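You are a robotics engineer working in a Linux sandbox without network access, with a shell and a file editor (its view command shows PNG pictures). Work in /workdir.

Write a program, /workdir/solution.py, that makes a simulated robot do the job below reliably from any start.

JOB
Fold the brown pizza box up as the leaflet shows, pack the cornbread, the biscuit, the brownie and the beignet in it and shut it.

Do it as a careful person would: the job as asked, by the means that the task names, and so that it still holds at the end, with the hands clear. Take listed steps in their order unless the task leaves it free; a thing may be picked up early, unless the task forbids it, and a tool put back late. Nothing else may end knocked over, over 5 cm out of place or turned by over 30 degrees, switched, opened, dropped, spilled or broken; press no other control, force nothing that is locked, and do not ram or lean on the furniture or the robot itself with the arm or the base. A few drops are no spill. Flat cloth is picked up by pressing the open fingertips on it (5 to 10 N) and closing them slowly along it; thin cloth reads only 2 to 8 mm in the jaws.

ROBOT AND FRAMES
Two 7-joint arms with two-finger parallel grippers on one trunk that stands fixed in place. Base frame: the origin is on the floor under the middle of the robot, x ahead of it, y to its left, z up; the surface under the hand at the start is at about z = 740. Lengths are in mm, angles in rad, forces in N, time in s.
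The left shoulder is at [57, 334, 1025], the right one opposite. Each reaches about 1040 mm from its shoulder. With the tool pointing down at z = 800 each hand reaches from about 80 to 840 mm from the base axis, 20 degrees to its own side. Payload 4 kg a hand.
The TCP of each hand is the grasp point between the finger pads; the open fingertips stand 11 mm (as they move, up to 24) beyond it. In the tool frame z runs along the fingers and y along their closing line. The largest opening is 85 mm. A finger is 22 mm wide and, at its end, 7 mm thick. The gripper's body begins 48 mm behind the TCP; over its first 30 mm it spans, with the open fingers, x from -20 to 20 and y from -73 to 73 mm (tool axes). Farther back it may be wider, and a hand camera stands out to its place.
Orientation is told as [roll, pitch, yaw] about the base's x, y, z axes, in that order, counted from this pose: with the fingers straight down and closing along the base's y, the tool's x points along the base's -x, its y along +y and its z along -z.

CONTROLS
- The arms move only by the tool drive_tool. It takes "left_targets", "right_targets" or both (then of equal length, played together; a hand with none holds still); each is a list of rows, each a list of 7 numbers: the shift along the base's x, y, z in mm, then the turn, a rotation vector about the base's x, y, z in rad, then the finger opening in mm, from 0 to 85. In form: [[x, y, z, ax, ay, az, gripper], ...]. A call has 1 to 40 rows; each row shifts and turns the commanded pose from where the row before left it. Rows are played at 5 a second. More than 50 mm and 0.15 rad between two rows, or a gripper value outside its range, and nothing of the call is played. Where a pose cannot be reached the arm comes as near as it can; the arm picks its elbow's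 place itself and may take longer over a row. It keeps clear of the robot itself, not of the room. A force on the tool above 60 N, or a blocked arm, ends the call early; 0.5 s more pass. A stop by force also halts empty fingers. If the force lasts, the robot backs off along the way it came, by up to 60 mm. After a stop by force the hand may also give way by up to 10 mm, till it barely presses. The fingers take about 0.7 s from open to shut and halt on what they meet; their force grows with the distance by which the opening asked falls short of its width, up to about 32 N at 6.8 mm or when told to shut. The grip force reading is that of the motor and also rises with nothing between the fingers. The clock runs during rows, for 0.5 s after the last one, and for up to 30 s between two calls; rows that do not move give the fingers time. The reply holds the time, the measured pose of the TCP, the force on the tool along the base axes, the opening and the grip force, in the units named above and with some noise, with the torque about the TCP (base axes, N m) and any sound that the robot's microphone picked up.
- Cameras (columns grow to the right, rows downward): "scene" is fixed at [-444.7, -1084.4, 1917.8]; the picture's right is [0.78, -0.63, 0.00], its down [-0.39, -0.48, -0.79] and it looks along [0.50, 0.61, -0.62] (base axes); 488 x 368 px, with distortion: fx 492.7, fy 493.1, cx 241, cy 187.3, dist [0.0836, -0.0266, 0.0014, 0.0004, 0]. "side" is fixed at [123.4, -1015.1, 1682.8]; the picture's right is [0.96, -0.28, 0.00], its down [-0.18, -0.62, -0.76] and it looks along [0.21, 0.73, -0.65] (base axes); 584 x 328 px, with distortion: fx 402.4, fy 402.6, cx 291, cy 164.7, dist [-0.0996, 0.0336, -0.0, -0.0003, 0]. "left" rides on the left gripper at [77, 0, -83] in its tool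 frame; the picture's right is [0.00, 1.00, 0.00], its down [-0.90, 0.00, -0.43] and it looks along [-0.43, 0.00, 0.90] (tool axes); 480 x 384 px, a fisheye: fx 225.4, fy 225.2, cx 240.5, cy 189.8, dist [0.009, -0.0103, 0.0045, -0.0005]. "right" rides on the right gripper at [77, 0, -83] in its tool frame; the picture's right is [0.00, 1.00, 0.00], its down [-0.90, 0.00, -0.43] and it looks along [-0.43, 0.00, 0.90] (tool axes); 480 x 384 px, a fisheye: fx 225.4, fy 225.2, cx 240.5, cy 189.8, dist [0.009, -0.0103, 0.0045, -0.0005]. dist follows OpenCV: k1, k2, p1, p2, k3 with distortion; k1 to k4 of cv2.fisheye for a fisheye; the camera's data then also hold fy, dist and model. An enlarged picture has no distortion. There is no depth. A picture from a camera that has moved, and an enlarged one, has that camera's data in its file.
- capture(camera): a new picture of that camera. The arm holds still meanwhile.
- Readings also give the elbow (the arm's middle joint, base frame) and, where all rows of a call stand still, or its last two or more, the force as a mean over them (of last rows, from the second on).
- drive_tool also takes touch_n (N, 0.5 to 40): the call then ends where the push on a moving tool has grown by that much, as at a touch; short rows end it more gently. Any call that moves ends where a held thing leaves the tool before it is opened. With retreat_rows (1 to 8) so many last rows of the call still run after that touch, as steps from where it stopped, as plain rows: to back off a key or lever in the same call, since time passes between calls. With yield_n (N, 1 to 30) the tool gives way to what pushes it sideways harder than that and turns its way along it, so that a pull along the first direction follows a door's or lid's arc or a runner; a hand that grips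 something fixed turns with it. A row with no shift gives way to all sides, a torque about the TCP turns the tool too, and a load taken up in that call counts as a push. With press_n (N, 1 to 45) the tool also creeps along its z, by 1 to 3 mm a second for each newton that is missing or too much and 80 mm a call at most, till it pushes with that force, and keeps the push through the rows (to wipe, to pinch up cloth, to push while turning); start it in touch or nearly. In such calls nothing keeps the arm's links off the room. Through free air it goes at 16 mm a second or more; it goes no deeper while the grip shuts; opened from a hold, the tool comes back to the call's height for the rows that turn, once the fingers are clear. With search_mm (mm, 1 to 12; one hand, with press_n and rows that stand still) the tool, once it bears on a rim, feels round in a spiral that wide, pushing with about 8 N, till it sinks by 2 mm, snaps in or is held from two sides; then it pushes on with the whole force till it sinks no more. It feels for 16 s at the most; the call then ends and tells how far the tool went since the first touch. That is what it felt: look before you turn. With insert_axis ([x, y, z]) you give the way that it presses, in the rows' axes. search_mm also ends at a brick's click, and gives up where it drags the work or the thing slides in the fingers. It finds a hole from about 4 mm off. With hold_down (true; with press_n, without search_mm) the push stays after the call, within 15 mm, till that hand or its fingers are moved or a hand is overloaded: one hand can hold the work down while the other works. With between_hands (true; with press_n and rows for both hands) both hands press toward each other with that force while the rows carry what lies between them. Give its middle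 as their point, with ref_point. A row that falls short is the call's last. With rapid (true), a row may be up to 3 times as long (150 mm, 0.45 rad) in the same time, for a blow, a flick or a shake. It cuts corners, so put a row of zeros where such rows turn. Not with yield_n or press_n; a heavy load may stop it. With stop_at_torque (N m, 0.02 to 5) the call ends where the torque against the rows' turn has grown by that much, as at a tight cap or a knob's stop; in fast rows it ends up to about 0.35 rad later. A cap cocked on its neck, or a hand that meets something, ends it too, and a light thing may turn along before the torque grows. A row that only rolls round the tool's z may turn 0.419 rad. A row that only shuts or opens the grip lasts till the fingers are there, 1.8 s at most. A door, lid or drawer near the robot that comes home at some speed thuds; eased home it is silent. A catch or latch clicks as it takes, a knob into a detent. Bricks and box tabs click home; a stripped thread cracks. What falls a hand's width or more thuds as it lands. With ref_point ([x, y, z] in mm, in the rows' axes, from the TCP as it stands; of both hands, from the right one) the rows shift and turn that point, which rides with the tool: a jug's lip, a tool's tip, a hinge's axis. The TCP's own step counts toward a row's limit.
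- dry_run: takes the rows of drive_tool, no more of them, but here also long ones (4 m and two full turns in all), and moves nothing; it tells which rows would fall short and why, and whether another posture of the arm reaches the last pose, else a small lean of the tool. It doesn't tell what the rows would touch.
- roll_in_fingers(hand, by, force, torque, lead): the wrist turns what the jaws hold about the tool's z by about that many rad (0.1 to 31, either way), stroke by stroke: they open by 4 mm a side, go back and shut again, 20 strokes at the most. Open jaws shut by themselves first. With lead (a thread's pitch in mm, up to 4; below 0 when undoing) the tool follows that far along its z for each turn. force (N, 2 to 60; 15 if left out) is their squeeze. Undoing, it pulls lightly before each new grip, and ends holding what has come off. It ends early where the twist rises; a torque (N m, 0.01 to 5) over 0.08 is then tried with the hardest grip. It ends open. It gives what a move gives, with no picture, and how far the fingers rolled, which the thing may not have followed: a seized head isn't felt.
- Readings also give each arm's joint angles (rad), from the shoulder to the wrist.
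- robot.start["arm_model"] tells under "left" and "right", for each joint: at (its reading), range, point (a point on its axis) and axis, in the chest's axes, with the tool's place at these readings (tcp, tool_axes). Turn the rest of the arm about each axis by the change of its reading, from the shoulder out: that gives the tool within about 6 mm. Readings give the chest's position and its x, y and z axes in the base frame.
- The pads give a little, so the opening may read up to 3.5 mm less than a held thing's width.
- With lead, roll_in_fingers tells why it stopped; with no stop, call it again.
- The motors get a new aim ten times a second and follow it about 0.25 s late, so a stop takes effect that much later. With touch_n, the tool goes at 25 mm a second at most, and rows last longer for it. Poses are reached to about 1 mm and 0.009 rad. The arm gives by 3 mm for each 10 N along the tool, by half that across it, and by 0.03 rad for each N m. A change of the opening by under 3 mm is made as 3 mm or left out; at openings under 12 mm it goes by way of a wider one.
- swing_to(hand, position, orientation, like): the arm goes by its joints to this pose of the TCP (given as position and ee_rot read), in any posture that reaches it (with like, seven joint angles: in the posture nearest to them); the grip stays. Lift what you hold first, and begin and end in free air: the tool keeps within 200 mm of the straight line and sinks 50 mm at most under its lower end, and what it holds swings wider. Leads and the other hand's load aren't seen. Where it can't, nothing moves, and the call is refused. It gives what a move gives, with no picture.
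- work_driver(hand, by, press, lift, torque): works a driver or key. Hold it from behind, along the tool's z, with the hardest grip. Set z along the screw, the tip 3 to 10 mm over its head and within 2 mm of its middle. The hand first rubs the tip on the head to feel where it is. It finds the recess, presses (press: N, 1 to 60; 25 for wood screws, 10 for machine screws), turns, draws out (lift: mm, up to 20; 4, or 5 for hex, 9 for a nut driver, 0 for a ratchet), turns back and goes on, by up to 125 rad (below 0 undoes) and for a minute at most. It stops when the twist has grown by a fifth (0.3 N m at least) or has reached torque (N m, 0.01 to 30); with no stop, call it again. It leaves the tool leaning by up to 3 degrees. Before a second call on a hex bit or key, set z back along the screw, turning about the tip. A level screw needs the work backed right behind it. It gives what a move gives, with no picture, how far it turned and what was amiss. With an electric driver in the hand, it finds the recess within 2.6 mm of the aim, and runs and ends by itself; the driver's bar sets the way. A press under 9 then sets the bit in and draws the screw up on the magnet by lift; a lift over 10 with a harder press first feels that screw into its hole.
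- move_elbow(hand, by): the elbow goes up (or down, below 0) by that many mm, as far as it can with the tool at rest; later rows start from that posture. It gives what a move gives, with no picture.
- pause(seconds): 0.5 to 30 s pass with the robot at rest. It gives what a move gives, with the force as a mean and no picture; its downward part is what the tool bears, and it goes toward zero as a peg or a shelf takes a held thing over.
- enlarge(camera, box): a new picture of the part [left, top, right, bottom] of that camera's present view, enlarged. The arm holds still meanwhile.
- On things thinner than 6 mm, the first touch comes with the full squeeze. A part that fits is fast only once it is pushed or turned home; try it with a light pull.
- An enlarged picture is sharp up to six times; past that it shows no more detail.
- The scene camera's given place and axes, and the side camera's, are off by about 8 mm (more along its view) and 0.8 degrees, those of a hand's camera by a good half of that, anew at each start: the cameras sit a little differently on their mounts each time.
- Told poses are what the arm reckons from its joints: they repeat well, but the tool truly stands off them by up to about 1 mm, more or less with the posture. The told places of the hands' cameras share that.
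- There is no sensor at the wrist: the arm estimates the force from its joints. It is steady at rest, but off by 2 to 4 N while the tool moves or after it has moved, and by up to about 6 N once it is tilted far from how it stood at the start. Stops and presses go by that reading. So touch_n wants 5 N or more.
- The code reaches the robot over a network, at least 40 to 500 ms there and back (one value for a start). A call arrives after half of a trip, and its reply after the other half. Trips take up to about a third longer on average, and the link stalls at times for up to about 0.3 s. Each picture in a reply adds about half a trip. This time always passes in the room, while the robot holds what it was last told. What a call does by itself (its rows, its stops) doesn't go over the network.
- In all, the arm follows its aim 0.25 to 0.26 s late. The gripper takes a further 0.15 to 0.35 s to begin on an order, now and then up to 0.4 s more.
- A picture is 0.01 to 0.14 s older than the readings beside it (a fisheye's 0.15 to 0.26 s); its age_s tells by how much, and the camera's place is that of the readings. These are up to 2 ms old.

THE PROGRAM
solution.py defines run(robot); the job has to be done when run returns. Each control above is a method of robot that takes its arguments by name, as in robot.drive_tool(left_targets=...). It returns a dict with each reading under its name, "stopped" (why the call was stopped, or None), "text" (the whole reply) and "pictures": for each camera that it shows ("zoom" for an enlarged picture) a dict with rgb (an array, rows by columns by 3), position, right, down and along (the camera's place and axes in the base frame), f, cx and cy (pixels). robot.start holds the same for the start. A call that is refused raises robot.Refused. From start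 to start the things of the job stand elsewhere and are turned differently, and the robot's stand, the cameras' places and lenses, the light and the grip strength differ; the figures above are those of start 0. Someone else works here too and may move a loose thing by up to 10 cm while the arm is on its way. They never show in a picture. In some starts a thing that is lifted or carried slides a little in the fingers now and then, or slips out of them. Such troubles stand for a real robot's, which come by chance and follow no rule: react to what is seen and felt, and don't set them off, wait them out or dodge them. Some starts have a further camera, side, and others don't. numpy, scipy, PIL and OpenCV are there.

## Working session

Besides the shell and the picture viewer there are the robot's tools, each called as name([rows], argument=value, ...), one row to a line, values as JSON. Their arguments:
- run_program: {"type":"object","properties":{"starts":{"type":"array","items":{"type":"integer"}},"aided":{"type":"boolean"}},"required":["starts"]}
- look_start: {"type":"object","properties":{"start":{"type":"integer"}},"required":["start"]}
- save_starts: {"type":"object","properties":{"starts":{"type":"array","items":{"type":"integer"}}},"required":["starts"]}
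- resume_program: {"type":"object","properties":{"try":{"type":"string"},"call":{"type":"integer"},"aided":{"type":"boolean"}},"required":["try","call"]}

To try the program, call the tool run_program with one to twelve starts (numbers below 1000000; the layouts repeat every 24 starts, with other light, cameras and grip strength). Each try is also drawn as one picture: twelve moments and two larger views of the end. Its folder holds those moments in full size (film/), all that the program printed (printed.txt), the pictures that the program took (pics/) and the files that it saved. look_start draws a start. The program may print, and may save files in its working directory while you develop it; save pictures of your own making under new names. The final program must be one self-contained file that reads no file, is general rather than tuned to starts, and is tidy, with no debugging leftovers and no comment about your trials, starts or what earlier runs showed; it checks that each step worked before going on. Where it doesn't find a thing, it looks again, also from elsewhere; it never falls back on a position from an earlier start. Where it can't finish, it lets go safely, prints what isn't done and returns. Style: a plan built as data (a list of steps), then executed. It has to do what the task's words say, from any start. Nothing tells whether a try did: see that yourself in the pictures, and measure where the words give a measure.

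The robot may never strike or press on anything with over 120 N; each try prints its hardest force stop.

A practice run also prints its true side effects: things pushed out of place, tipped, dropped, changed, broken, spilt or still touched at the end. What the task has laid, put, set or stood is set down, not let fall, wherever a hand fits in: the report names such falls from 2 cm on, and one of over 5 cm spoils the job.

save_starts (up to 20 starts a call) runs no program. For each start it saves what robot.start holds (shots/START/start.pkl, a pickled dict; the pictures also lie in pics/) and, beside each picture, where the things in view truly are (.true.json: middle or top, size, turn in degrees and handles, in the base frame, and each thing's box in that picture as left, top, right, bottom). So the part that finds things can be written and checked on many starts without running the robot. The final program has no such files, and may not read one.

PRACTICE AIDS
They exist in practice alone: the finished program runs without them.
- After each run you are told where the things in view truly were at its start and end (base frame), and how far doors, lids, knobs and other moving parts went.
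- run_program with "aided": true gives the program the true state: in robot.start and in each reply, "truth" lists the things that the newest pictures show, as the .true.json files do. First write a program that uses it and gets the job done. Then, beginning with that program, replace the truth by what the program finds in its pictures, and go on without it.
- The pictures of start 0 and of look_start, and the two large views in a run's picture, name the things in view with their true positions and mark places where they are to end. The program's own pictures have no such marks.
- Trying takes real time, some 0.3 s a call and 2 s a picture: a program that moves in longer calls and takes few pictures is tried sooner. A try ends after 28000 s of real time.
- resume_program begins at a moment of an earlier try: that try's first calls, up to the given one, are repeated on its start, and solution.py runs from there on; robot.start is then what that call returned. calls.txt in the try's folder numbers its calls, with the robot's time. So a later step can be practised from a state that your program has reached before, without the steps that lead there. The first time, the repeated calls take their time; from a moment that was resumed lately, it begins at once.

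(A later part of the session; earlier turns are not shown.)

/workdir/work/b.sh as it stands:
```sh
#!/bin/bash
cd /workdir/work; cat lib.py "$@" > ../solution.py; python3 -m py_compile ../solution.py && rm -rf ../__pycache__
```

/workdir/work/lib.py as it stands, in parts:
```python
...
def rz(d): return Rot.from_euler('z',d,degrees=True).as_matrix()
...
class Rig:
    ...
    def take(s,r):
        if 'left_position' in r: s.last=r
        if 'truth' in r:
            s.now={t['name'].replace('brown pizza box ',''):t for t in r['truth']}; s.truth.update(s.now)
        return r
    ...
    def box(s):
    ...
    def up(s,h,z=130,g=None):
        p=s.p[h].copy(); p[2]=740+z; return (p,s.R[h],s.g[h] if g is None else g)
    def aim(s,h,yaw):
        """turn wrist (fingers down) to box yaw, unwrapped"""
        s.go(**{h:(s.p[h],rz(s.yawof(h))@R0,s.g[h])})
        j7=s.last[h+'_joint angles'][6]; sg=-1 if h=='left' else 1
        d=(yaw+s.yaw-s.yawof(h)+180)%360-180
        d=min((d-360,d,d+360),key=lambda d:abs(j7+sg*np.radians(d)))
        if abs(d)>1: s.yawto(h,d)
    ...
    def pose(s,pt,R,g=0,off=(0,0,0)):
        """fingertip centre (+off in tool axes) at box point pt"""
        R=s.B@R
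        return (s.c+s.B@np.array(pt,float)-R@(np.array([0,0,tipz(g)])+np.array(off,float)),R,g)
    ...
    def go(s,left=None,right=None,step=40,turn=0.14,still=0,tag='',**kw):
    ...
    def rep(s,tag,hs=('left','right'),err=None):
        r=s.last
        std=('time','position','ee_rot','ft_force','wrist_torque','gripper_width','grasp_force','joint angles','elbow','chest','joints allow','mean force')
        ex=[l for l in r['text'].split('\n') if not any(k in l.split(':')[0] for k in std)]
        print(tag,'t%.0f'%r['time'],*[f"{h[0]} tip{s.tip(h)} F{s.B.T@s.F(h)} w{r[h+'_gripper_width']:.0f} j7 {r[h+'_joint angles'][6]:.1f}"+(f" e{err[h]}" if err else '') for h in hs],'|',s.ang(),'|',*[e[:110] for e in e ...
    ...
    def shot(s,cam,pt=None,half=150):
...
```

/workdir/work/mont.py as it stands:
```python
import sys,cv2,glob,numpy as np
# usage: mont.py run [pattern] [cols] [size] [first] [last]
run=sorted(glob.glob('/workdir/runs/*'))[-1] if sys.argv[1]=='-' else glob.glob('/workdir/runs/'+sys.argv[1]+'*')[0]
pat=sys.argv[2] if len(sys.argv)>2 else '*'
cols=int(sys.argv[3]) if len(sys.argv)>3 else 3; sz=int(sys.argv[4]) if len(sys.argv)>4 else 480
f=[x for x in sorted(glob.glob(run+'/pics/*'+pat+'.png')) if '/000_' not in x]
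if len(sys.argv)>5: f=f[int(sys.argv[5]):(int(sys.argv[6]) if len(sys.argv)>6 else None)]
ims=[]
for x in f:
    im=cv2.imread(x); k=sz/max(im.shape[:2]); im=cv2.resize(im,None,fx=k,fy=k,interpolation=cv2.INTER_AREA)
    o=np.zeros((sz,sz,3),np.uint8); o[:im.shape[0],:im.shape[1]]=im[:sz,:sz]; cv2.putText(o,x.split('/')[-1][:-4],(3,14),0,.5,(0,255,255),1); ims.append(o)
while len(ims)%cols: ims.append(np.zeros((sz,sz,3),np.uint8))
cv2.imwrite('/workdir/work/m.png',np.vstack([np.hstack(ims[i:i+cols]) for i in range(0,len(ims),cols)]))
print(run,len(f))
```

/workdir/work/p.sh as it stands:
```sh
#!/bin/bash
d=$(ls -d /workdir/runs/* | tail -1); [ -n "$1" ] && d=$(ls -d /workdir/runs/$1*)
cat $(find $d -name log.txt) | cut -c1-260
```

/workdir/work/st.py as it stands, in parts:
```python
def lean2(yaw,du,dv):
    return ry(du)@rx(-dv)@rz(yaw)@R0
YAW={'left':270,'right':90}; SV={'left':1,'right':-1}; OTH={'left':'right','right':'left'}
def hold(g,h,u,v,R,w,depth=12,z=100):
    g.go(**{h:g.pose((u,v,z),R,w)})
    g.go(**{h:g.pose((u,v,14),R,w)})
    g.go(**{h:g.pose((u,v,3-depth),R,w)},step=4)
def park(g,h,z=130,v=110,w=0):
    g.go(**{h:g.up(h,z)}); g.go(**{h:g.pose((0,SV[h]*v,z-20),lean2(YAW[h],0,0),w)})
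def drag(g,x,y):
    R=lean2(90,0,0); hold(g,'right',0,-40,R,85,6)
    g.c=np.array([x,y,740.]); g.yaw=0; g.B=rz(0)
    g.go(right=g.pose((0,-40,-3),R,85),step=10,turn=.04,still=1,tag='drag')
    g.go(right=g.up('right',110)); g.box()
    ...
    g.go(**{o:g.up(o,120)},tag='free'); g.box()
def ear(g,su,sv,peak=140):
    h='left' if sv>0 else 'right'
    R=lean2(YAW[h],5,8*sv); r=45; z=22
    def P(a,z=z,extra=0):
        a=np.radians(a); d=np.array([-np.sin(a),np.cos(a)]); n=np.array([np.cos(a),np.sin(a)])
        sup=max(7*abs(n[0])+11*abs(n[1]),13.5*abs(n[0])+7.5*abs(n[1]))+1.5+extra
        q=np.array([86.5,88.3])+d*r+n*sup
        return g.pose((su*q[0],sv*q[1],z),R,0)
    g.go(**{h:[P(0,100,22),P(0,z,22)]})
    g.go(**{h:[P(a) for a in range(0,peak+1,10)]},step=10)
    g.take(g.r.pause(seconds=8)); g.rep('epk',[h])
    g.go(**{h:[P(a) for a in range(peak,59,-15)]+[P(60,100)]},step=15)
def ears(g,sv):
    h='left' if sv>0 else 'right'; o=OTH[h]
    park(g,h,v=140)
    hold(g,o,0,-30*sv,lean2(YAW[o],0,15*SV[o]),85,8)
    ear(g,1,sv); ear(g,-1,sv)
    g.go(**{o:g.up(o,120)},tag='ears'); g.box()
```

run_program(starts=[9], aided=true)

```text
start 9: the program ran to its end; ended at 205 s after 83 calls; force stops 0; side effects: pizza box is still touched; picture: runs/012_start9/film.png
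truly, at the start (base frame, mm): brown pizza box middle [463.0, -234.0, 741.0], turned 155.0 degrees; cornbread middle [398.0, 188.0, 764.0], turned -89.0 degrees; brown pizza box inside top [462.0, -235.0, 743.0], turned 155.0 degrees; biscuit middle [394.0, 104.0, 765.0], turned -93.0 degrees; brownie middle [483.0, 184.0, 762.0], turned -96.0 degrees; beignet middle [479.0, 99.0, 764.0], turned -86.0 degrees; brown pizza box right side middle [360.0, -185.0, 741.0], turned to -0.0 degrees (shut 90.0, open 0.0); blue serving board middle [438.0, 144.0, 745.0], turned -93.0 degrees; brown pizza box right front ear middle [410.0, -79.0, 741.0], turned to -0.0 degrees (shut 90.0, open 0.0); brown pizza box front wall middle [514.0, -126.0, 741.0], turned to -0.0 degrees (shut 90.0, open 0.0); box leaflet middle [639.0, 285.0, 873.0], turned -90.0 degrees; brown pizza box wall top middle [527.0, -98.0, 741.0], turned to -0.0 degrees (shut 90.0, open 0.0); brown pizza box inner wall middle [540.0, -71.0, 741.0], turned to -0.0 degrees (shut 90.0, open 0.0); brown pizza box right back ear middle [310.0, -291.0, 741.0], turned to 0.0 degrees (shut 90.0, open 0.0); brown pizza box back wall middle [412.0, -342.0, 741.0], turned to -0.0 degrees (shut 90.0, open 0.0); brown pizza box left side middle [566.0, -283.0, 741.0], turned to -0.0 degrees (shut 90.0, open 0.0)
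truly, at the end (base frame, mm): brown pizza box middle [471.0, -227.0, 741.0], turned 155.0 degrees; cornbread middle [398.0, 188.0, 764.0], turned -89.0 degrees; brown pizza box inside top [470.0, -228.0, 743.0], turned 155.0 degrees; biscuit middle [394.0, 104.0, 765.0], turned -93.0 degrees; brownie middle [483.0, 184.0, 762.0], turned -96.0 degrees; beignet middle [479.0, 99.0, 764.0], turned -86.0 degrees; brown pizza box back wall middle [421.0, -335.0, 741.0], turned to 0.1 degrees (shut 90.0, open 0.0); brown pizza box left back ear middle [489.0, -338.0, 774.0], turned to 78.3 degrees (shut 90.0, open 0.0); brown pizza box left side middle [554.0, -265.0, 769.0], turned to 79.6 degrees (shut 90.0, open 0.0); brown pizza box inner wall middle [546.0, -62.0, 742.0], turned to -0.0 degrees (shut 90.0, open 0.0); brown pizza box right side middle [367.0, -179.0, 742.0], turned to 0.1 degrees (shut 90.0, open 0.0); brown pizza box wall top middle [534.0, -90.0, 742.0], turned to -0.3 degrees (shut 90.0, open 0.0); brown pizza box right back ear middle [318.0, -286.0, 742.0], turned to 0.2 degrees (shut 90.0, open 0.0); brown pizza box front wall middle [521.0, -118.0, 742.0], turned to 0.4 degrees (shut 90.0, open 0.0); brown pizza box left front ear middle [604.0, -158.0, 768.0], turned to -0.8 degrees (shut 90.0, open 0.0); brown pizza box right front ear middle [416.0, -72.0, 742.0], turned to -0.0 degrees (shut 90.0, open 0.0)
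truly, parts that move: brown pizza box right side turns from 90 (shut) to 0 (open) degrees: -0 at the start, -0 to 0.1 on the way, 0.1 at the end; brown pizza box right front ear turns from 90 (shut) to 0 (open) degrees: -0 at the start, -0 to -0 on the way, -0 at the end; brown pizza box front wall turns from 90 (shut) to 0 (open) degrees: -0 at the start, -0 to 2 on the way, 0.4 at the end; brown pizza box wall top turns from 90 (shut) to 0 (open) degrees: -0 at the start, -0.3 to 7.7 on the way, -0.3 at the end; brown pizza box inner wall turns from 90 (shut) to 0 (open) degrees: -0 at the start, -0 to 7 on the way, -0 at the end; brown pizza box right back ear turns from 90 (shut) to 0 (open) degrees: 0 at the start, 0 to 0.2 on the way, 0.2 at the end; brown pizza box back wall turns from 90 (shut) to 0 (open) degrees: -0 at the start, -0 to 0.1 on the way, 0.1 at the end; brown pizza box left side turns from 90 (shut) to 0 (open) degrees: -0 at the start, -0 to 137.4 on the way, 79.6 at the end
```

```bash
cd /workdir; work/p.sh; python3 work/mont.py - '*' 4 480
```

```text
drag t20 r tip[ -1.5 -43.1   3. ] F[-5.2 -4.  16.5] w86 j7 -0.8 e[-1.4 -3.1  5.3] [-0.1  0.6 -0.2] |  box[471.0, -226.0, 741.0] 156.0 t0 |
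lift t35 r tip[125.5 -27.2  40.8] F[ 8.8 -1.6  4.1] w0 j7 -1.3 e[ 4.9 -2.2  3. ] [ 0. -1.  0.] | LS49 box[470.0, -225.0, 741.0] 155.0 t0 |
pk t53 r tip[ 19.6 -25.   30.4] F[ 1.  -0.3  5.4] w71 j7 -1.2 | LS137 LBE-6 LFE-6 box[470.0, -226.0, 741.0] 156.0 t0 |
free t58 l tip[-30.6  31.2 110.3] F[-0.1 -0.6  0.3] w85 j7 -1.2 e[-0.6 -0.8 -0.3] [ 0.2  0.1 -0. ] | LS81 LBE-1 LFE-1 box[470.0, -225.0, 741.0] 156.0 t0 |
 t59 l tip[-67.9  40.2  97.8] F[ 0.1 -1.2  0.1] w0 j7 -1.3 e[ 52.  -13.7  -3. ] [-14.4  -0.3   0.3] | LS81 LBE-1 LFE-1 box[470.0, -225.0, 741.0] 156.0 t0 | left hand out of reach, approached as far as the arm can: row 2 (row 2: the arm would meet the other arm
lift t73 l tip[-120.5   25.2   37.3] F[-0.8 -1.7  0.9] w0 j7 -2.0 e[-0.2  0.3 -0.5] [-0.2  0.3  0.3] | LS81 LBE-1 LFE-1 box[471.0, -226.0, 741.0] 155.0 t0 |
pk t91 l tip[-17.2  24.5  26.6] F[-0.7 -0.6  0.7] w71 j7 -2.0 | LS81 LBE-1 LFE-1 box[471.0, -226.0, 741.0] 155.0 t0 |
 t95 l tip[-66.4  24.3  52.8] F[1.8 0.1 0.5] w71 j7 -2.0 e[  0.3  -0.6 -61.4] [-0.1  0.1  0.2] | LS81 LBE-1 LFE-1 box[471.0, -226.0, 741.0] 155.0 t0 | left hand out of reach, approached as far as the arm can: row 1 (row 1: the arm would meet the other arm; sho
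free t97 r tip[  9.8 -32.1 103.7] F[-1.5 -1.6 -0.3] w60 j7 -0.8 e[-0.2 -0.1  0.7] [ 0.1 -0.  -0.1] | LS81 LBE-1 LFE-1 box[471.0, -226.0, 741.0] 155.0 t0 |
epk t118 r tip[ 44.5 -64.7  22. ] F[-1.4 -1.5 -1. ] w0 j7 -1.0 | LBE133 LS80 LFE-1 box[471.0, -226.0, 741.0] 155.0 t0 |
epk t136 r tip[-45.3 -65.3  21.8] F[-1.2 -0.  -0.6] w0 j7 -0.9 | LS80 LBE78 LFE-1 box[471.0, -226.0, 741.0] 155.0 t0 |
ears t141 l tip[  0.6  31.1 110.1] F[-0.7 -1.5 -0.3] w85 j7 -1.8 e[0.6 1.  0.1] [ 0.3 -0.1  0. ] | LS80 LBE78 LFE-1 box[471.0, -226.0, 742.0] 155.0 t0 |
 t149 l tip[ 77.2 137.  103.2] F[-0.4  0.1 -1.4] w0 j7 -1.8 e[-47.2   2.3  81.4] [ 3.1 -2.1  0. ] | LBE78 LS80 LFE-1 box[471.0, -226.0, 741.0] 155.0 t0 | left hand out of reach, approached as far as the arm can: row 3 (row 3: joint 4 at its end (1 is at the sh
 t151 l tip[ 82.9 135.8  76.1] F[-0.2 -1.4  0.3] w0 j7 -1.8 e[37.3 70.4 54.2] [ 2.  -1.9  0. ] | LFE-1 LBE78 LS80 box[471.0, -226.0, 741.0] 155.0 t0 | left hand out of reach, approached as far as the arm can: row 4 (row 4: joint 4 at its end (1 is at the shoul
epk t159 l tip[ 82.8 135.6  75.9] F[-0.1 -1.5  0.3] w0 j7 -1.8 | LFE-1 LBE78 LS80 box[471.0, -226.0, 741.0] 155.0 t0 |
epk t179 l tip[-44.4  65.   22.3] F[-0.4  1.1  0.4] w0 j7 -1.7 | LBE78 LS80 LFE-1 box[471.0, -226.0, 741.0] 155.0 t0 |
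ears t183 r tip[  0.6 -31.3 110.2] F[-0.8 -0.9 -1.1] w85 j7 -1.0 e[ 0.6 -1.3  0.2] [ 0.1 -0.  -0.1] | LBE78 LS80 LFE-1 box[471.0, -227.0, 741.0] 155.0 t0 |
ready t188 l tip[  0.9 200.6 120.2] F[0.3 0.7 0.1] w0 j7 -0.6 r tip[  0.5 -30.8 110.1] F[-0.8 -0.4 -0.5] w85 j7 -1.0 | LBE78 LS80 LFE-1 box[471.0, -227.0, 741.0] 155.0 t0 |
in t196 l tip[  0.3 212.4  -1.3] F[-1.3  4.   1.5] w0 j7 -0.6 e[ 0.4  4.2 -0. ] [0.5 0.2 0.1] | LBE78 LS80 LFE-1 box[471.0, -227.0, 741.0] 155.0 t0 |
a10 t198 l tip[  0.3 209.8  17.1] F[-0.9  3.6 -1.2] w0 j7 -0.6 e[ 0.5  3.7 -1.6] [0.6 0.4 0. ] | IW7 WT8 LBE78 LS80 FW2 LFE-1 box[471.0, -227.0, 741.0] 155.0 t0 |
a20 t199 l tip[  0.5 201.3  36.9] F[-0.4  0.5  0.5] w0 j7 -0.6 e[ 0.5  0.3 -0.1] [ 0.2  0.2 -0. ] | LBE78 LS80 LFE-1 box[471.0, -227.0, 741.0] 155.0 t0 |
a30 t200 l tip[  0.4 193.3  54.8] F[-0.  -0.4  0.1] w0 j7 -0.6 e[0.5 0.3 0.6] [ 0.2  0.2 -0. ] | LBE78 LS80 LFE-1 box[471.0, -227.0, 741.0] 155.0 t0 |
a40 t202 l tip[  0.3 182.5  70.3] F[ 0.9  1.2 -1.2] w0 j7 -0.6 e[0.3 0.5 0.5] [ 0.2  0.2 -0. ] | LBE78 LS80 LFE-1 box[471.0, -227.0, 741.0] 155.0 t0 |
a50 t203 l tip[  0.5 169.6  83.6] F[0.9 0.7 0.6] w0 j7 -0.6 e[0.6 0.9 0.4] [0.2 0.2 0. ] | LBE78 LS80 LFE-1 box[471.0, -227.0, 741.0] 155.0 t0 |
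rel t205 l tip[  0.2 222.5  85.3] F[ 0.1 -0.9  0.5] w0 j7 -0.6 e[0.3 0.5 0.6] [ 0.1  0.2 -0. ] | LBE78 LS80 LFE-1 box[471.0, -227.0, 741.0] 155.0 t0 |
/workdir/runs/012_start9 2
```

View /workdir/work/m.png

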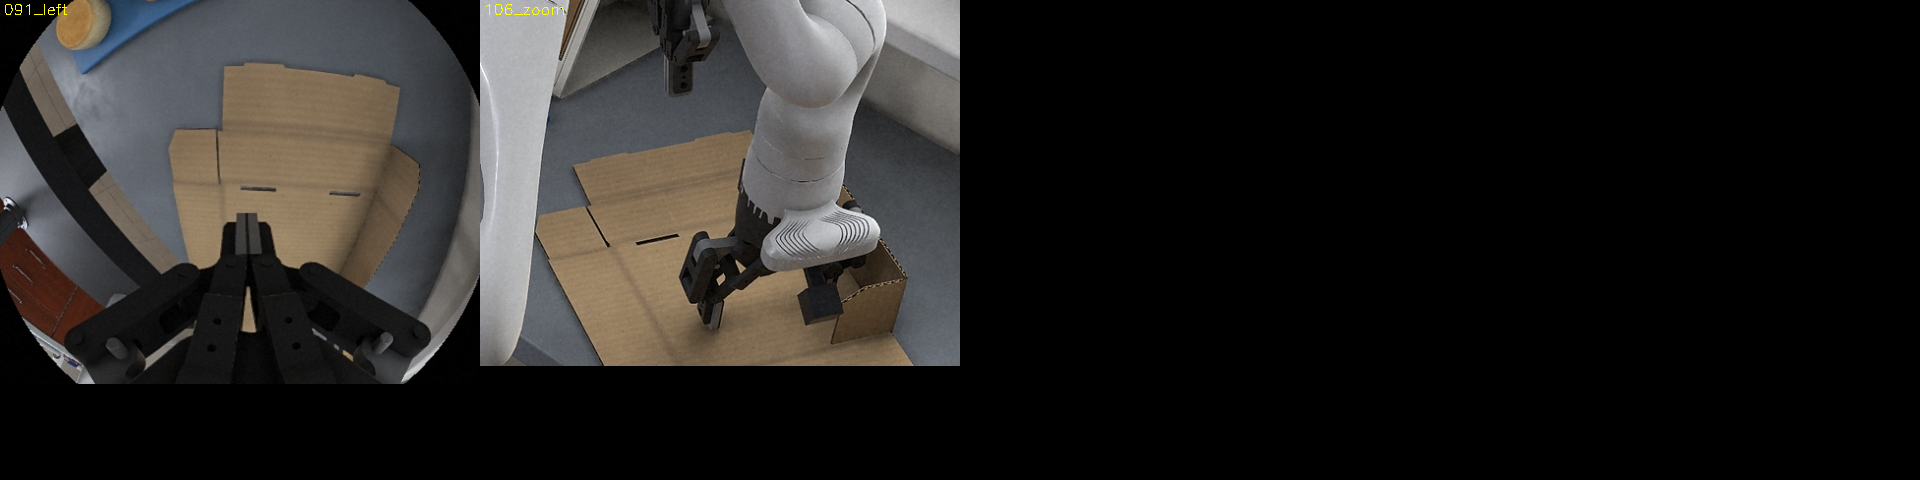

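```bash
cd /workdir; python3 - <<'E'
s=open('work/st.py').read()
a=s.index('def drag'); b=s.index('def ear(')
s=s[:a]+'''SH={'left':np.array([60,330,1025.]),'right':np.array([60,-330,1025.])}
def reach(g,h,pts,R,lo=290,hi=700):
    for _ in range(40):
        W=[g.c+g.B@(np.array(p)-R[:,2]*334)-SH[h] for p in pts]; d=[np.linalg.norm(w) for w in W]
        if max(d)>hi: e=-W[np.argmax(d)]
        elif min(d)<lo: e=W[np.argmin(d)]
        else: break
        e=g.B.T@e; ax=np.cross([0,0,1],e); R=Rot.from_rotvec(ax/np.linalg.norm(ax)*np.radians(1)).as_matrix()@R
    return R
def drag(g,x,y,yaw=0,pl=(0,120),pr=(0,-230),depth=6):
    RL=g.B@lean2(270-g.yaw,0,12); RR=g.B@lean2(90-g.yaw,0,-5)
    PP=lambda z:dict(left=g.pose((*pl,z),g.B.T@RL,0),right=g.pose((*pr,z),g.B.T@RR,0))
    g.go(**PP(100)); g.go(**PP(12)); g.go(**PP(3-depth),step=4,tag='press')
    c0,y0=g.c.copy(),g.yaw; W={'left':[],'right':[]}
    for t in np.linspace(0,1,7)[1:]:
        g.c=c0+t*(np.array([x,y,740.])-c0); g.yaw=y0+t*(yaw-y0); g.B=rz(g.yaw)
        for h,p in PP(3-depth).items(): W[h].append(p)
    g.go(**W,step=8,tag='drag')
    g.go(**PP(100),tag='dragged'); g.box()
def side(g,s,pk=150):
    h='right' if s>0 else 'left'; o=OTH[h]; V=40*SV[h]; y=YAW[h]
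    R=lean2(y,2*s,0); sy=-SV[h]*s; w=0; off=(0,7*sy,0)
    P=lambda u,z:g.pose((s*u,V,z),R,w,off)
    hp=(-s*10,-V); RH=reach(g,o,[(*hp,0)],lean2(YAW[o],0,25*SV[o]))
    g.go(**{h:P(147,90),o:g.pose((*hp,90),RH,0)})
    g.go(**{h:P(147,12),o:g.pose((*hp,14),RH,0)})
    g.go(**{h:P(147,-3),o:g.pose((*hp,-8),RH,0)},step=4,tag='down')
    arc=lambda L,A,t=0:[P(86.5+L*np.cos(a)+t*np.sin(a),L*np.sin(a)-t*np.cos(a)) for a in np.radians(A)]
    g.go(**{h:P(132,-3)},step=3,tag='in')
    g.go(**{h:arc(45.5,range(0,56,5))},step=5,tag='lift')
    g.go(**{h:P(147,45)},step=10)
    w=70; off=(0,-35*sy,0); R=lean2(y,3*s,0)
    g.go(**{h:[P(147,60),P(147,60),P(147,60),P(147,8)]},step=15)
    g.go(**{h:[P(138,8),P(128,18),P(114,30),P(90,42)]+arc(42,range(pk-50,pk+1,5),1.5)},step=6,still=1)
    g.take(g.r.pause(seconds=8)); g.rep('pk',[h])
    g.go(**{h:arc(42,range(pk,60,-15),1.5)},step=12)
    g.go(**{h:g.up(h,100),o:g.up(o,110)},tag='free'); g.box()
'''+s[b:]
s=s.replace("R=lean2(YAW[h],5,8*sv); r=45; z=22","R=reach(g,h,[(su*125,sv*135,22),(su*40,sv*60,22)],lean2(YAW[h],0,8*sv)); r=45; z=22")
s=s.replace("""    park(g,h,v=140)
    hold(g,o,0,-30*sv,lean2(YAW[o],0,15*SV[o]),85,8)""","""    RH=reach(g,o,[(0,-40*sv,0)],lean2(YAW[o],0,15*SV[o]))
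    g.go(**{h:g.pose((0,130*sv,100),lean2(YAW[h],0,8*sv),0),o:g.pose((0,-40*sv,90),RH,0)})
    hold(g,o,0,-40*sv,RH,0,8,90)""").replace("peak=140","peak=145")
open('work/st.py','w').write(s)
E
cat > work/e8.py <<'E'
def run(robot):
    g=Rig(robot); g.box()
    g.go(left=(np.array([400,150,1020.]),g.R['left'],85))
    g.aim('left',270); g.aim('right',90)
    R=lean2(90,0,0)
    for name,u,v,z in (('table',170,-200,0),('card',0,0,3)):
        g.go(right=[g.pose((u,v,80),R,0),g.pose((u,v,10),R,0)]); g.go(right=g.pose((u,v,z-7),R,0),step=3,tag=name)
        g.go(right=g.pose((u,v-25,z-7),R,0),step=3,tag='-v')
        g.go(right=g.pose((u,v,z-7),R,0),step=3,tag='+v')
        g.go(right=g.up('right',100))
    g.box()
    drag(g,465,-200)
    side(g,1); side(g,-1)
    ears(g,-1); ears(g,1)
    g.shot('left')
    g.go(left=g.pose((0,200,120),lean2(270,0,0),0)); g.aim('left',180)
    g.rep('ready')
    hold(g,'right',0,-30,lean2(90,0,-15),0,10)
    R=lean2(180,0,2)
    P=lambda v,z:g.pose((0,v,z),R,0,(0,7,0))
    g.go(left=[P(213,90),P(213,10)])
    g.go(left=[P(213,-3),P(198,-3)],step=3,tag='in')
    for a in range(0,80,20):
        g.go(left=[P(150+48*np.cos(t),48*np.sin(t)) for t in np.radians([a+5,a+10,a+15,a+20])],step=6,tag=f'a{a+20}')
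    g.shot('scene',(0,100,20),150)
    g.go(left=P(215,50),step=10,tag='rel')
E
work/b.sh st.py e8.py
```

```text
(no output)
```

run_program(starts=[9], aided=true)

```text
start 9: the program ran to its end; ended at 213 s after 83 calls; force stops 0; side effects: pizza box is still touched; picture: runs/013_start9/film.png
truly, at the start (base frame, mm): brown pizza box middle [463.0, -234.0, 741.0], turned 155.0 degrees; cornbread middle [398.0, 188.0, 764.0], turned -89.0 degrees; brown pizza box inside top [462.0, -235.0, 743.0], turned 155.0 degrees; biscuit middle [394.0, 104.0, 765.0], turned -93.0 degrees; brownie middle [483.0, 184.0, 762.0], turned -96.0 degrees; beignet middle [479.0, 99.0, 764.0], turned -86.0 degrees; brown pizza box right side middle [360.0, -185.0, 741.0], turned to -0.0 degrees (shut 90.0, open 0.0); blue serving board middle [438.0, 144.0, 745.0], turned -93.0 degrees; brown pizza box right front ear middle [410.0, -79.0, 741.0], turned to -0.0 degrees (shut 90.0, open 0.0); brown pizza box front wall middle [514.0, -126.0, 741.0], turned to -0.0 degrees (shut 90.0, open 0.0); box leaflet middle [639.0, 285.0, 873.0], turned -90.0 degrees; brown pizza box wall top middle [527.0, -98.0, 741.0], turned to -0.0 degrees (shut 90.0, open 0.0); brown pizza box inner wall middle [540.0, -71.0, 741.0], turned to -0.0 degrees (shut 90.0, open 0.0); brown pizza box right back ear middle [310.0, -291.0, 741.0], turned to 0.0 degrees (shut 90.0, open 0.0); brown pizza box back wall middle [412.0, -342.0, 741.0], turned to -0.0 degrees (shut 90.0, open 0.0); brown pizza box left side middle [566.0, -283.0, 741.0], turned to -0.0 degrees (shut 90.0, open 0.0)
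truly, at the end (base frame, mm): brown pizza box middle [471.0, -211.0, 741.0], turned 171.0 degrees; cornbread middle [398.0, 188.0, 764.0], turned -89.0 degrees; brown pizza box inside top [471.0, -212.0, 743.0], turned 171.0 degrees; biscuit middle [394.0, 104.0, 765.0], turned -93.0 degrees; brownie middle [483.0, 184.0, 762.0], turned -96.0 degrees; beignet middle [479.0, 99.0, 764.0], turned -86.0 degrees; brown pizza box inner wall middle [500.0, -38.0, 759.0], turned to 32.2 degrees (shut 90.0, open 0.0); brown pizza box back wall middle [452.0, -328.0, 741.0], turned to 0.1 degrees (shut 90.0, open 0.0); brown pizza box wall top middle [496.0, -63.0, 742.0], turned to 5.4 degrees (shut 90.0, open 0.0); brown pizza box right side middle [359.0, -192.0, 742.0], turned to 0.2 degrees (shut 90.0, open 0.0); brown pizza box left side middle [584.0, -230.0, 743.0], turned to 3.4 degrees (shut 90.0, open 0.0); brown pizza box front wall middle [491.0, -93.0, 741.0], turned to -0.0 degrees (shut 90.0, open 0.0); brown pizza box right back ear middle [339.0, -308.0, 742.0], turned to 0.1 degrees (shut 90.0, open 0.0); brown pizza box left back ear middle [564.0, -345.0, 743.0], turned to 0.0 degrees (shut 90.0, open 0.0); blue serving board middle [438.0, 144.0, 745.0], turned -93.0 degrees; brown pizza box right front ear middle [378.0, -76.0, 742.0], turned to 0.0 degrees (shut 90.0, open 0.0)
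truly, parts that move: brown pizza box right side turns from 90 (shut) to 0 (open) degrees: -0 at the start, -0 to 0.2 on the way, 0.2 at the end; brown pizza box right front ear turns from 90 (shut) to 0 (open) degrees: -0 at the start, -0 to -0 on the way, 0 at the end; brown pizza box front wall turns from 90 (shut) to 0 (open) degrees: -0 at the start, -0.1 to 1.9 on the way, -0 at the end; brown pizza box wall top turns from 90 (shut) to 0 (open) degrees: -0 at the start, -0 to 18.1 on the way, 5.4 at the end; brown pizza box inner wall turns from 90 (shut) to 0 (open) degrees: -0 at the start, -0 to 69.2 on the way, 32.2 at the end; brown pizza box right back ear turns from 90 (shut) to 0 (open) degrees: 0 at the start, 0 to 0.1 on the way, 0.1 at the end; brown pizza box back wall turns from 90 (shut) to 0 (open) degrees: -0 at the start, -0.1 to 0.2 on the way, 0.1 at the end; brown pizza box left side turns from 90 (shut) to 0 (open) degrees: -0 at the start, -0 to 3.4 on the way, 3.4 at the end
```

```bash
cd /workdir; work/p.sh; python3 work/mont.py - '*' 2 480
```

```text
table t17 r tip[ 169.7 -200.1   -0.6] F[-3.8 -0.6 12. ] w0 j7 -0.9 e[-0.4 -0.   6.4] [-0.1 -0.2  0.3] |  box[463.0, -234.0, 741.0] 155.0 t0 |
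-v t20 r tip[ 171.5 -220.8   -0.7] F[-1.2  6.6 11.7] w0 j7 -0.8 e[1.3 4.1 6.3] [ 0.2 -0.4  0.4] |  box[463.0, -234.0, 741.0] 155.0 t0 |
+v t22 r tip[ 171.7 -206.3   -0.7] F[-1. -6. 11.] w0 j7 -0.9 e[ 1.5 -6.2  6.3] [-0.2 -0.3 -0.2] |  box[463.0, -234.0, 741.0] 155.0 t0 |
card t27 r tip[-0.6 -0.7  2.1] F[-2.6 -2.1 13.7] w0 j7 -1.3 e[-0.6 -0.7  6.1] [0.1 0.  0.2] |  box[463.0, -234.0, 741.0] 155.0 t0 |
-v t30 r tip[  0.8 -21.4   2.2] F[-1.2  4.  12.9] w0 j7 -1.2 e[0.7 3.3 6.2] [ 0.5 -0.2  0.2] |  box[459.0, -246.0, 741.0] 155.0 t0 |
+v t32 r tip[ 0.9 -4.1  2.1] F[-1.3 -6.4 14.6] w0 j7 -1.2 e[ 0.8 -4.   6.1] [-0.2 -0.1 -0. ] |  box[464.0, -236.0, 741.0] 155.0 t0 |
press t38 l tip[ -0.  119.5   3.2] F[-3.1 -0.   9.8] w0 j7 -1.6 e[-0.2 -0.5  6.2] [-0.1 -0.2  0.2] r tip[  -0.7 -229.2    2.6] F[-3.4  2.1 16. ] w0 j7 0.0 e[-0.9  0.7  5.6] [ 0.2 -0.3  0.2] |  box[464.0, -236.0, 741.0] 155.0 t0 |
drag t42 l tip[  2.  118.2   3.3] F[ 3.2 -2.1  7.7] w0 j7 -1.4 e[ 1.7 -1.6  6.2] [-0.4 -0.7  0.1] r tip[  -2.2 -231.5    2.3] F[-6.7 -1.5 13.8] w0 j7 -0.3 e[-2.2 -1.4  5.3] [-0.3 -0.  -0.1] |  box[469.0, -208.0, 742.0] 172.0 t0 |
dragged t44 l tip[ -0.3 119.5 100.5] F[ 0.3 -1.5 -0.6] w0 j7 -1.5 e[-0.4 -0.5  0.5] [ 0.  -0.2  0.1] r tip[  -0.2 -228.8   99.9] F[-1.1 -0.2 -0.7] w0 j7 -0.5 e[-0.3  1.2 -0.1] [-0.1 -0.3  0.2] |  box[469.0, -208.0, 742.0] 172.0 t0 |
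down t49 l tip[-10.2  38.6   5.5] F[-5.1  4.6 21.7] w0 j7 -1.2 e[-0.2 -1.2 13.4] [-0.6 -0.2  0.1] r tip[152.9 -40.5  -0.8] F[-2.   0.2  3.5] w0 j7 -1.2 e[-1.1 -0.4  2.5] [-0.1 -0.1  0.3] |  box[469.0, -208.0, 741.0] 172.0 t0 |
in t51 r tip[144.3 -42.6  -0.6] F[ 8.5 -2.4 -1.3] w0 j7 -1.2 e[ 4.9 -2.5  2.7] [-0.2 -1.   0.2] |  box[468.0, -209.0, 741.0] 171.0 t0 |
lift t55 r tip[117.9 -40.4  36.9] F[-0.2  0.2 -0.3] w0 j7 -1.2 e[-1.8 -0.4 -0.1] [-0.1 -0.1  0.3] | LS3 box[467.0, -209.0, 741.0] 171.0 t0 |
pk t73 r tip[ 13.7 -40.4  23.7] F[ 0.2 -0.2  0. ] w70 j7 -1.0 | LS3 box[468.0, -209.0, 741.0] 171.0 t0 |
free t76 l tip[-10.7  39.1  88.1] F[ 0.8  0.1 -0.8] w0 j7 -1.3 e[-0.8 -0.9  0.2] [ 0.  -0.1  0.1] r tip[ 61.7 -40.6  83.4] F[-1.5 -0.8 -0.6] w70 j7 -1.1 e[-2.2 -0.6 -0.8] [ 0.1 -0.3  0.3] | LS3 box[467.0, -209.0, 741.0] 171.0 t0 |
down t81 l tip[-155.1   39.3   -1.4] F[-1.7  1.8 10.1] w0 j7 -1.6 e[-1.1 -0.7  1.9] [ 0.  -0.   0.2] r tip[  7.9 -40.5   6.4] F[-8.2 -3.6 34. ] w0 j7 -0.4 e[-2.1 -0.7 14.3] [ 0.5 -0.2  0. ] | LS3 box[467.0, -209.0, 741.0] 171.0 t0 |
in t82 l tip[-145.7   39.    -1.2] F[-10.9   3.1   8.3] w0 j7 -1.6 e[-6.5 -1.1  2.1] [0.1 0.6 0. ] | LS3 box[468.0, -209.0, 741.0] 171.0 t0 |
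lift t85 l tip[-120.5   40.1   36.4] F[ 0.4  0.2 -0.9] w0 j7 -1.6 e[-0.9  0.1 -0.6] [ 0.  -0.   0.1] | LS3 box[470.0, -209.0, 741.0] 170.0 t0 |
pk t105 l tip[-16.1  39.2  24.4] F[-0.7  1.5  0.1] w71 j7 -1.7 | LS3 box[470.0, -209.0, 741.0] 171.0 t0 |
free t108 l tip[-64.2  38.9  83.9] F[ 0.6 -0.6 -0.3] w71 j7 -1.7 e[-0.3 -1.1 -0.4] [-0.  -0.1 -0. ] r tip[  7.8 -41.3  87.3] F[-1.6  0.6  0.1] w0 j7 -0.6 e[-2.3 -1.3 -0.6] [-0.  -0.1 -0.1] | LS3 box[469.0, -209.0, 741.0] 170.0 t0 |
epk t128 r tip[ 42.8 -64.9  21.1] F[-1.1  0.  -0.2] w0 j7 -0.8 | LS3 box[470.0, -210.0, 741.0] 170.0 t0 |
epk t147 r tip[-46.6 -65.2  22. ] F[ 0.  -0.1  0.5] w0 j7 -0.8 | LS3 box[470.0, -210.0, 741.0] 170.0 t0 |
ears t151 l tip[-0.8 40.1 95.4] F[-0.5 -0.9  0.5] w0 j7 -1.5 e[-0.8  0.  -1. ] [0.2 0.  0.2] | LS3 box[470.0, -210.0, 741.0] 170.0 t0 |
epk t172 l tip[44.2 63.9 21.4] F[0.7 0.8 1.5] w0 j7 -1.6 | LS3 box[471.0, -210.0, 741.0] 170.0 t0 |
epk t189 l tip[-45.6  63.3  21.6] F[-1.2  0.3  1.2] w0 j7 -1.5 | LS3 box[471.0, -210.0, 741.0] 170.0 t0 |
ears t194 r tip[ -1.4 -40.4  96.6] F[-1.5 -0.3 -0.7] w0 j7 -0.9 e[-1.4 -0.4  0.2] [0.  0.  0.1] | LS3 box[471.0, -210.0, 741.0] 171.0 t0 |
ready t197 l tip[ -0.5 198.8 119.2] F[ 0.7 -0.1 -0.4] w0 j7 -0.3 r tip[ -2.7 -40.3  96.6] F[-1.4 -0.1 -0.7] w0 j7 -0.9 | LS3 box[471.0, -210.0, 741.0] 171.0 t0 |
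in t205 l tip[ -0.5 212.2  -1.4] F[-1.3 11.7  8.2] w0 j7 -0.2 e[-0.6  6.9  1.9] [ 0.7 -0.1  0.4] | LS3 box[471.0, -210.0, 741.0] 170.0 t0 |
a20 t207 l tip[ -0.3 210.   13.7] F[-1.  10.4  1.8] w0 j7 -0.2 e[-0.3  7.5 -2.4] [0.9 0.  0.4] | IW6 WT6 FW2 LS3 box[471.0, -210.0, 741.0] 171.0 t0 |
a40 t208 l tip[ -0.4 201.8  30.1] F[-0.6 13.8  4.1] w0 j7 -0.2 e[-0.4  7.6 -0.5] [0.9 0.  0.6] | IW17 WT18 LS3 box[471.0, -211.0, 741.0] 171.0 t0 |
a60 t209 l tip[ -0.  187.4  43.9] F[-2.5 11.2  8.6] w0 j7 -0.2 e[-0.1  6.1  2.6] [ 0.7 -0.1  0.6] | IW38 WT18 LS3 box[471.0, -211.0, 741.0] 171.0 t0 |
a80 t211 l tip[  0.  166.2  52.1] F[-0.5  4.3 10.7] w0 j7 -0.3 e[-0.1  0.8  5.1] [ 0.1 -0.2  0.4] | IW69 WT13 LS3 box[471.0, -211.0, 741.0] 171.0 t0 |
rel t213 l tip[ -0.9 221.1  48.7] F[-0.8 -0.   0.4] w0 j7 -0.2 e[-1. -1. -1.] [ 0.1 -0.1  0.2] | IW32 WT5 LS3 box[471.0, -211.0, 741.0] 171.0 t0 |
/workdir/runs/013_start9 2
```

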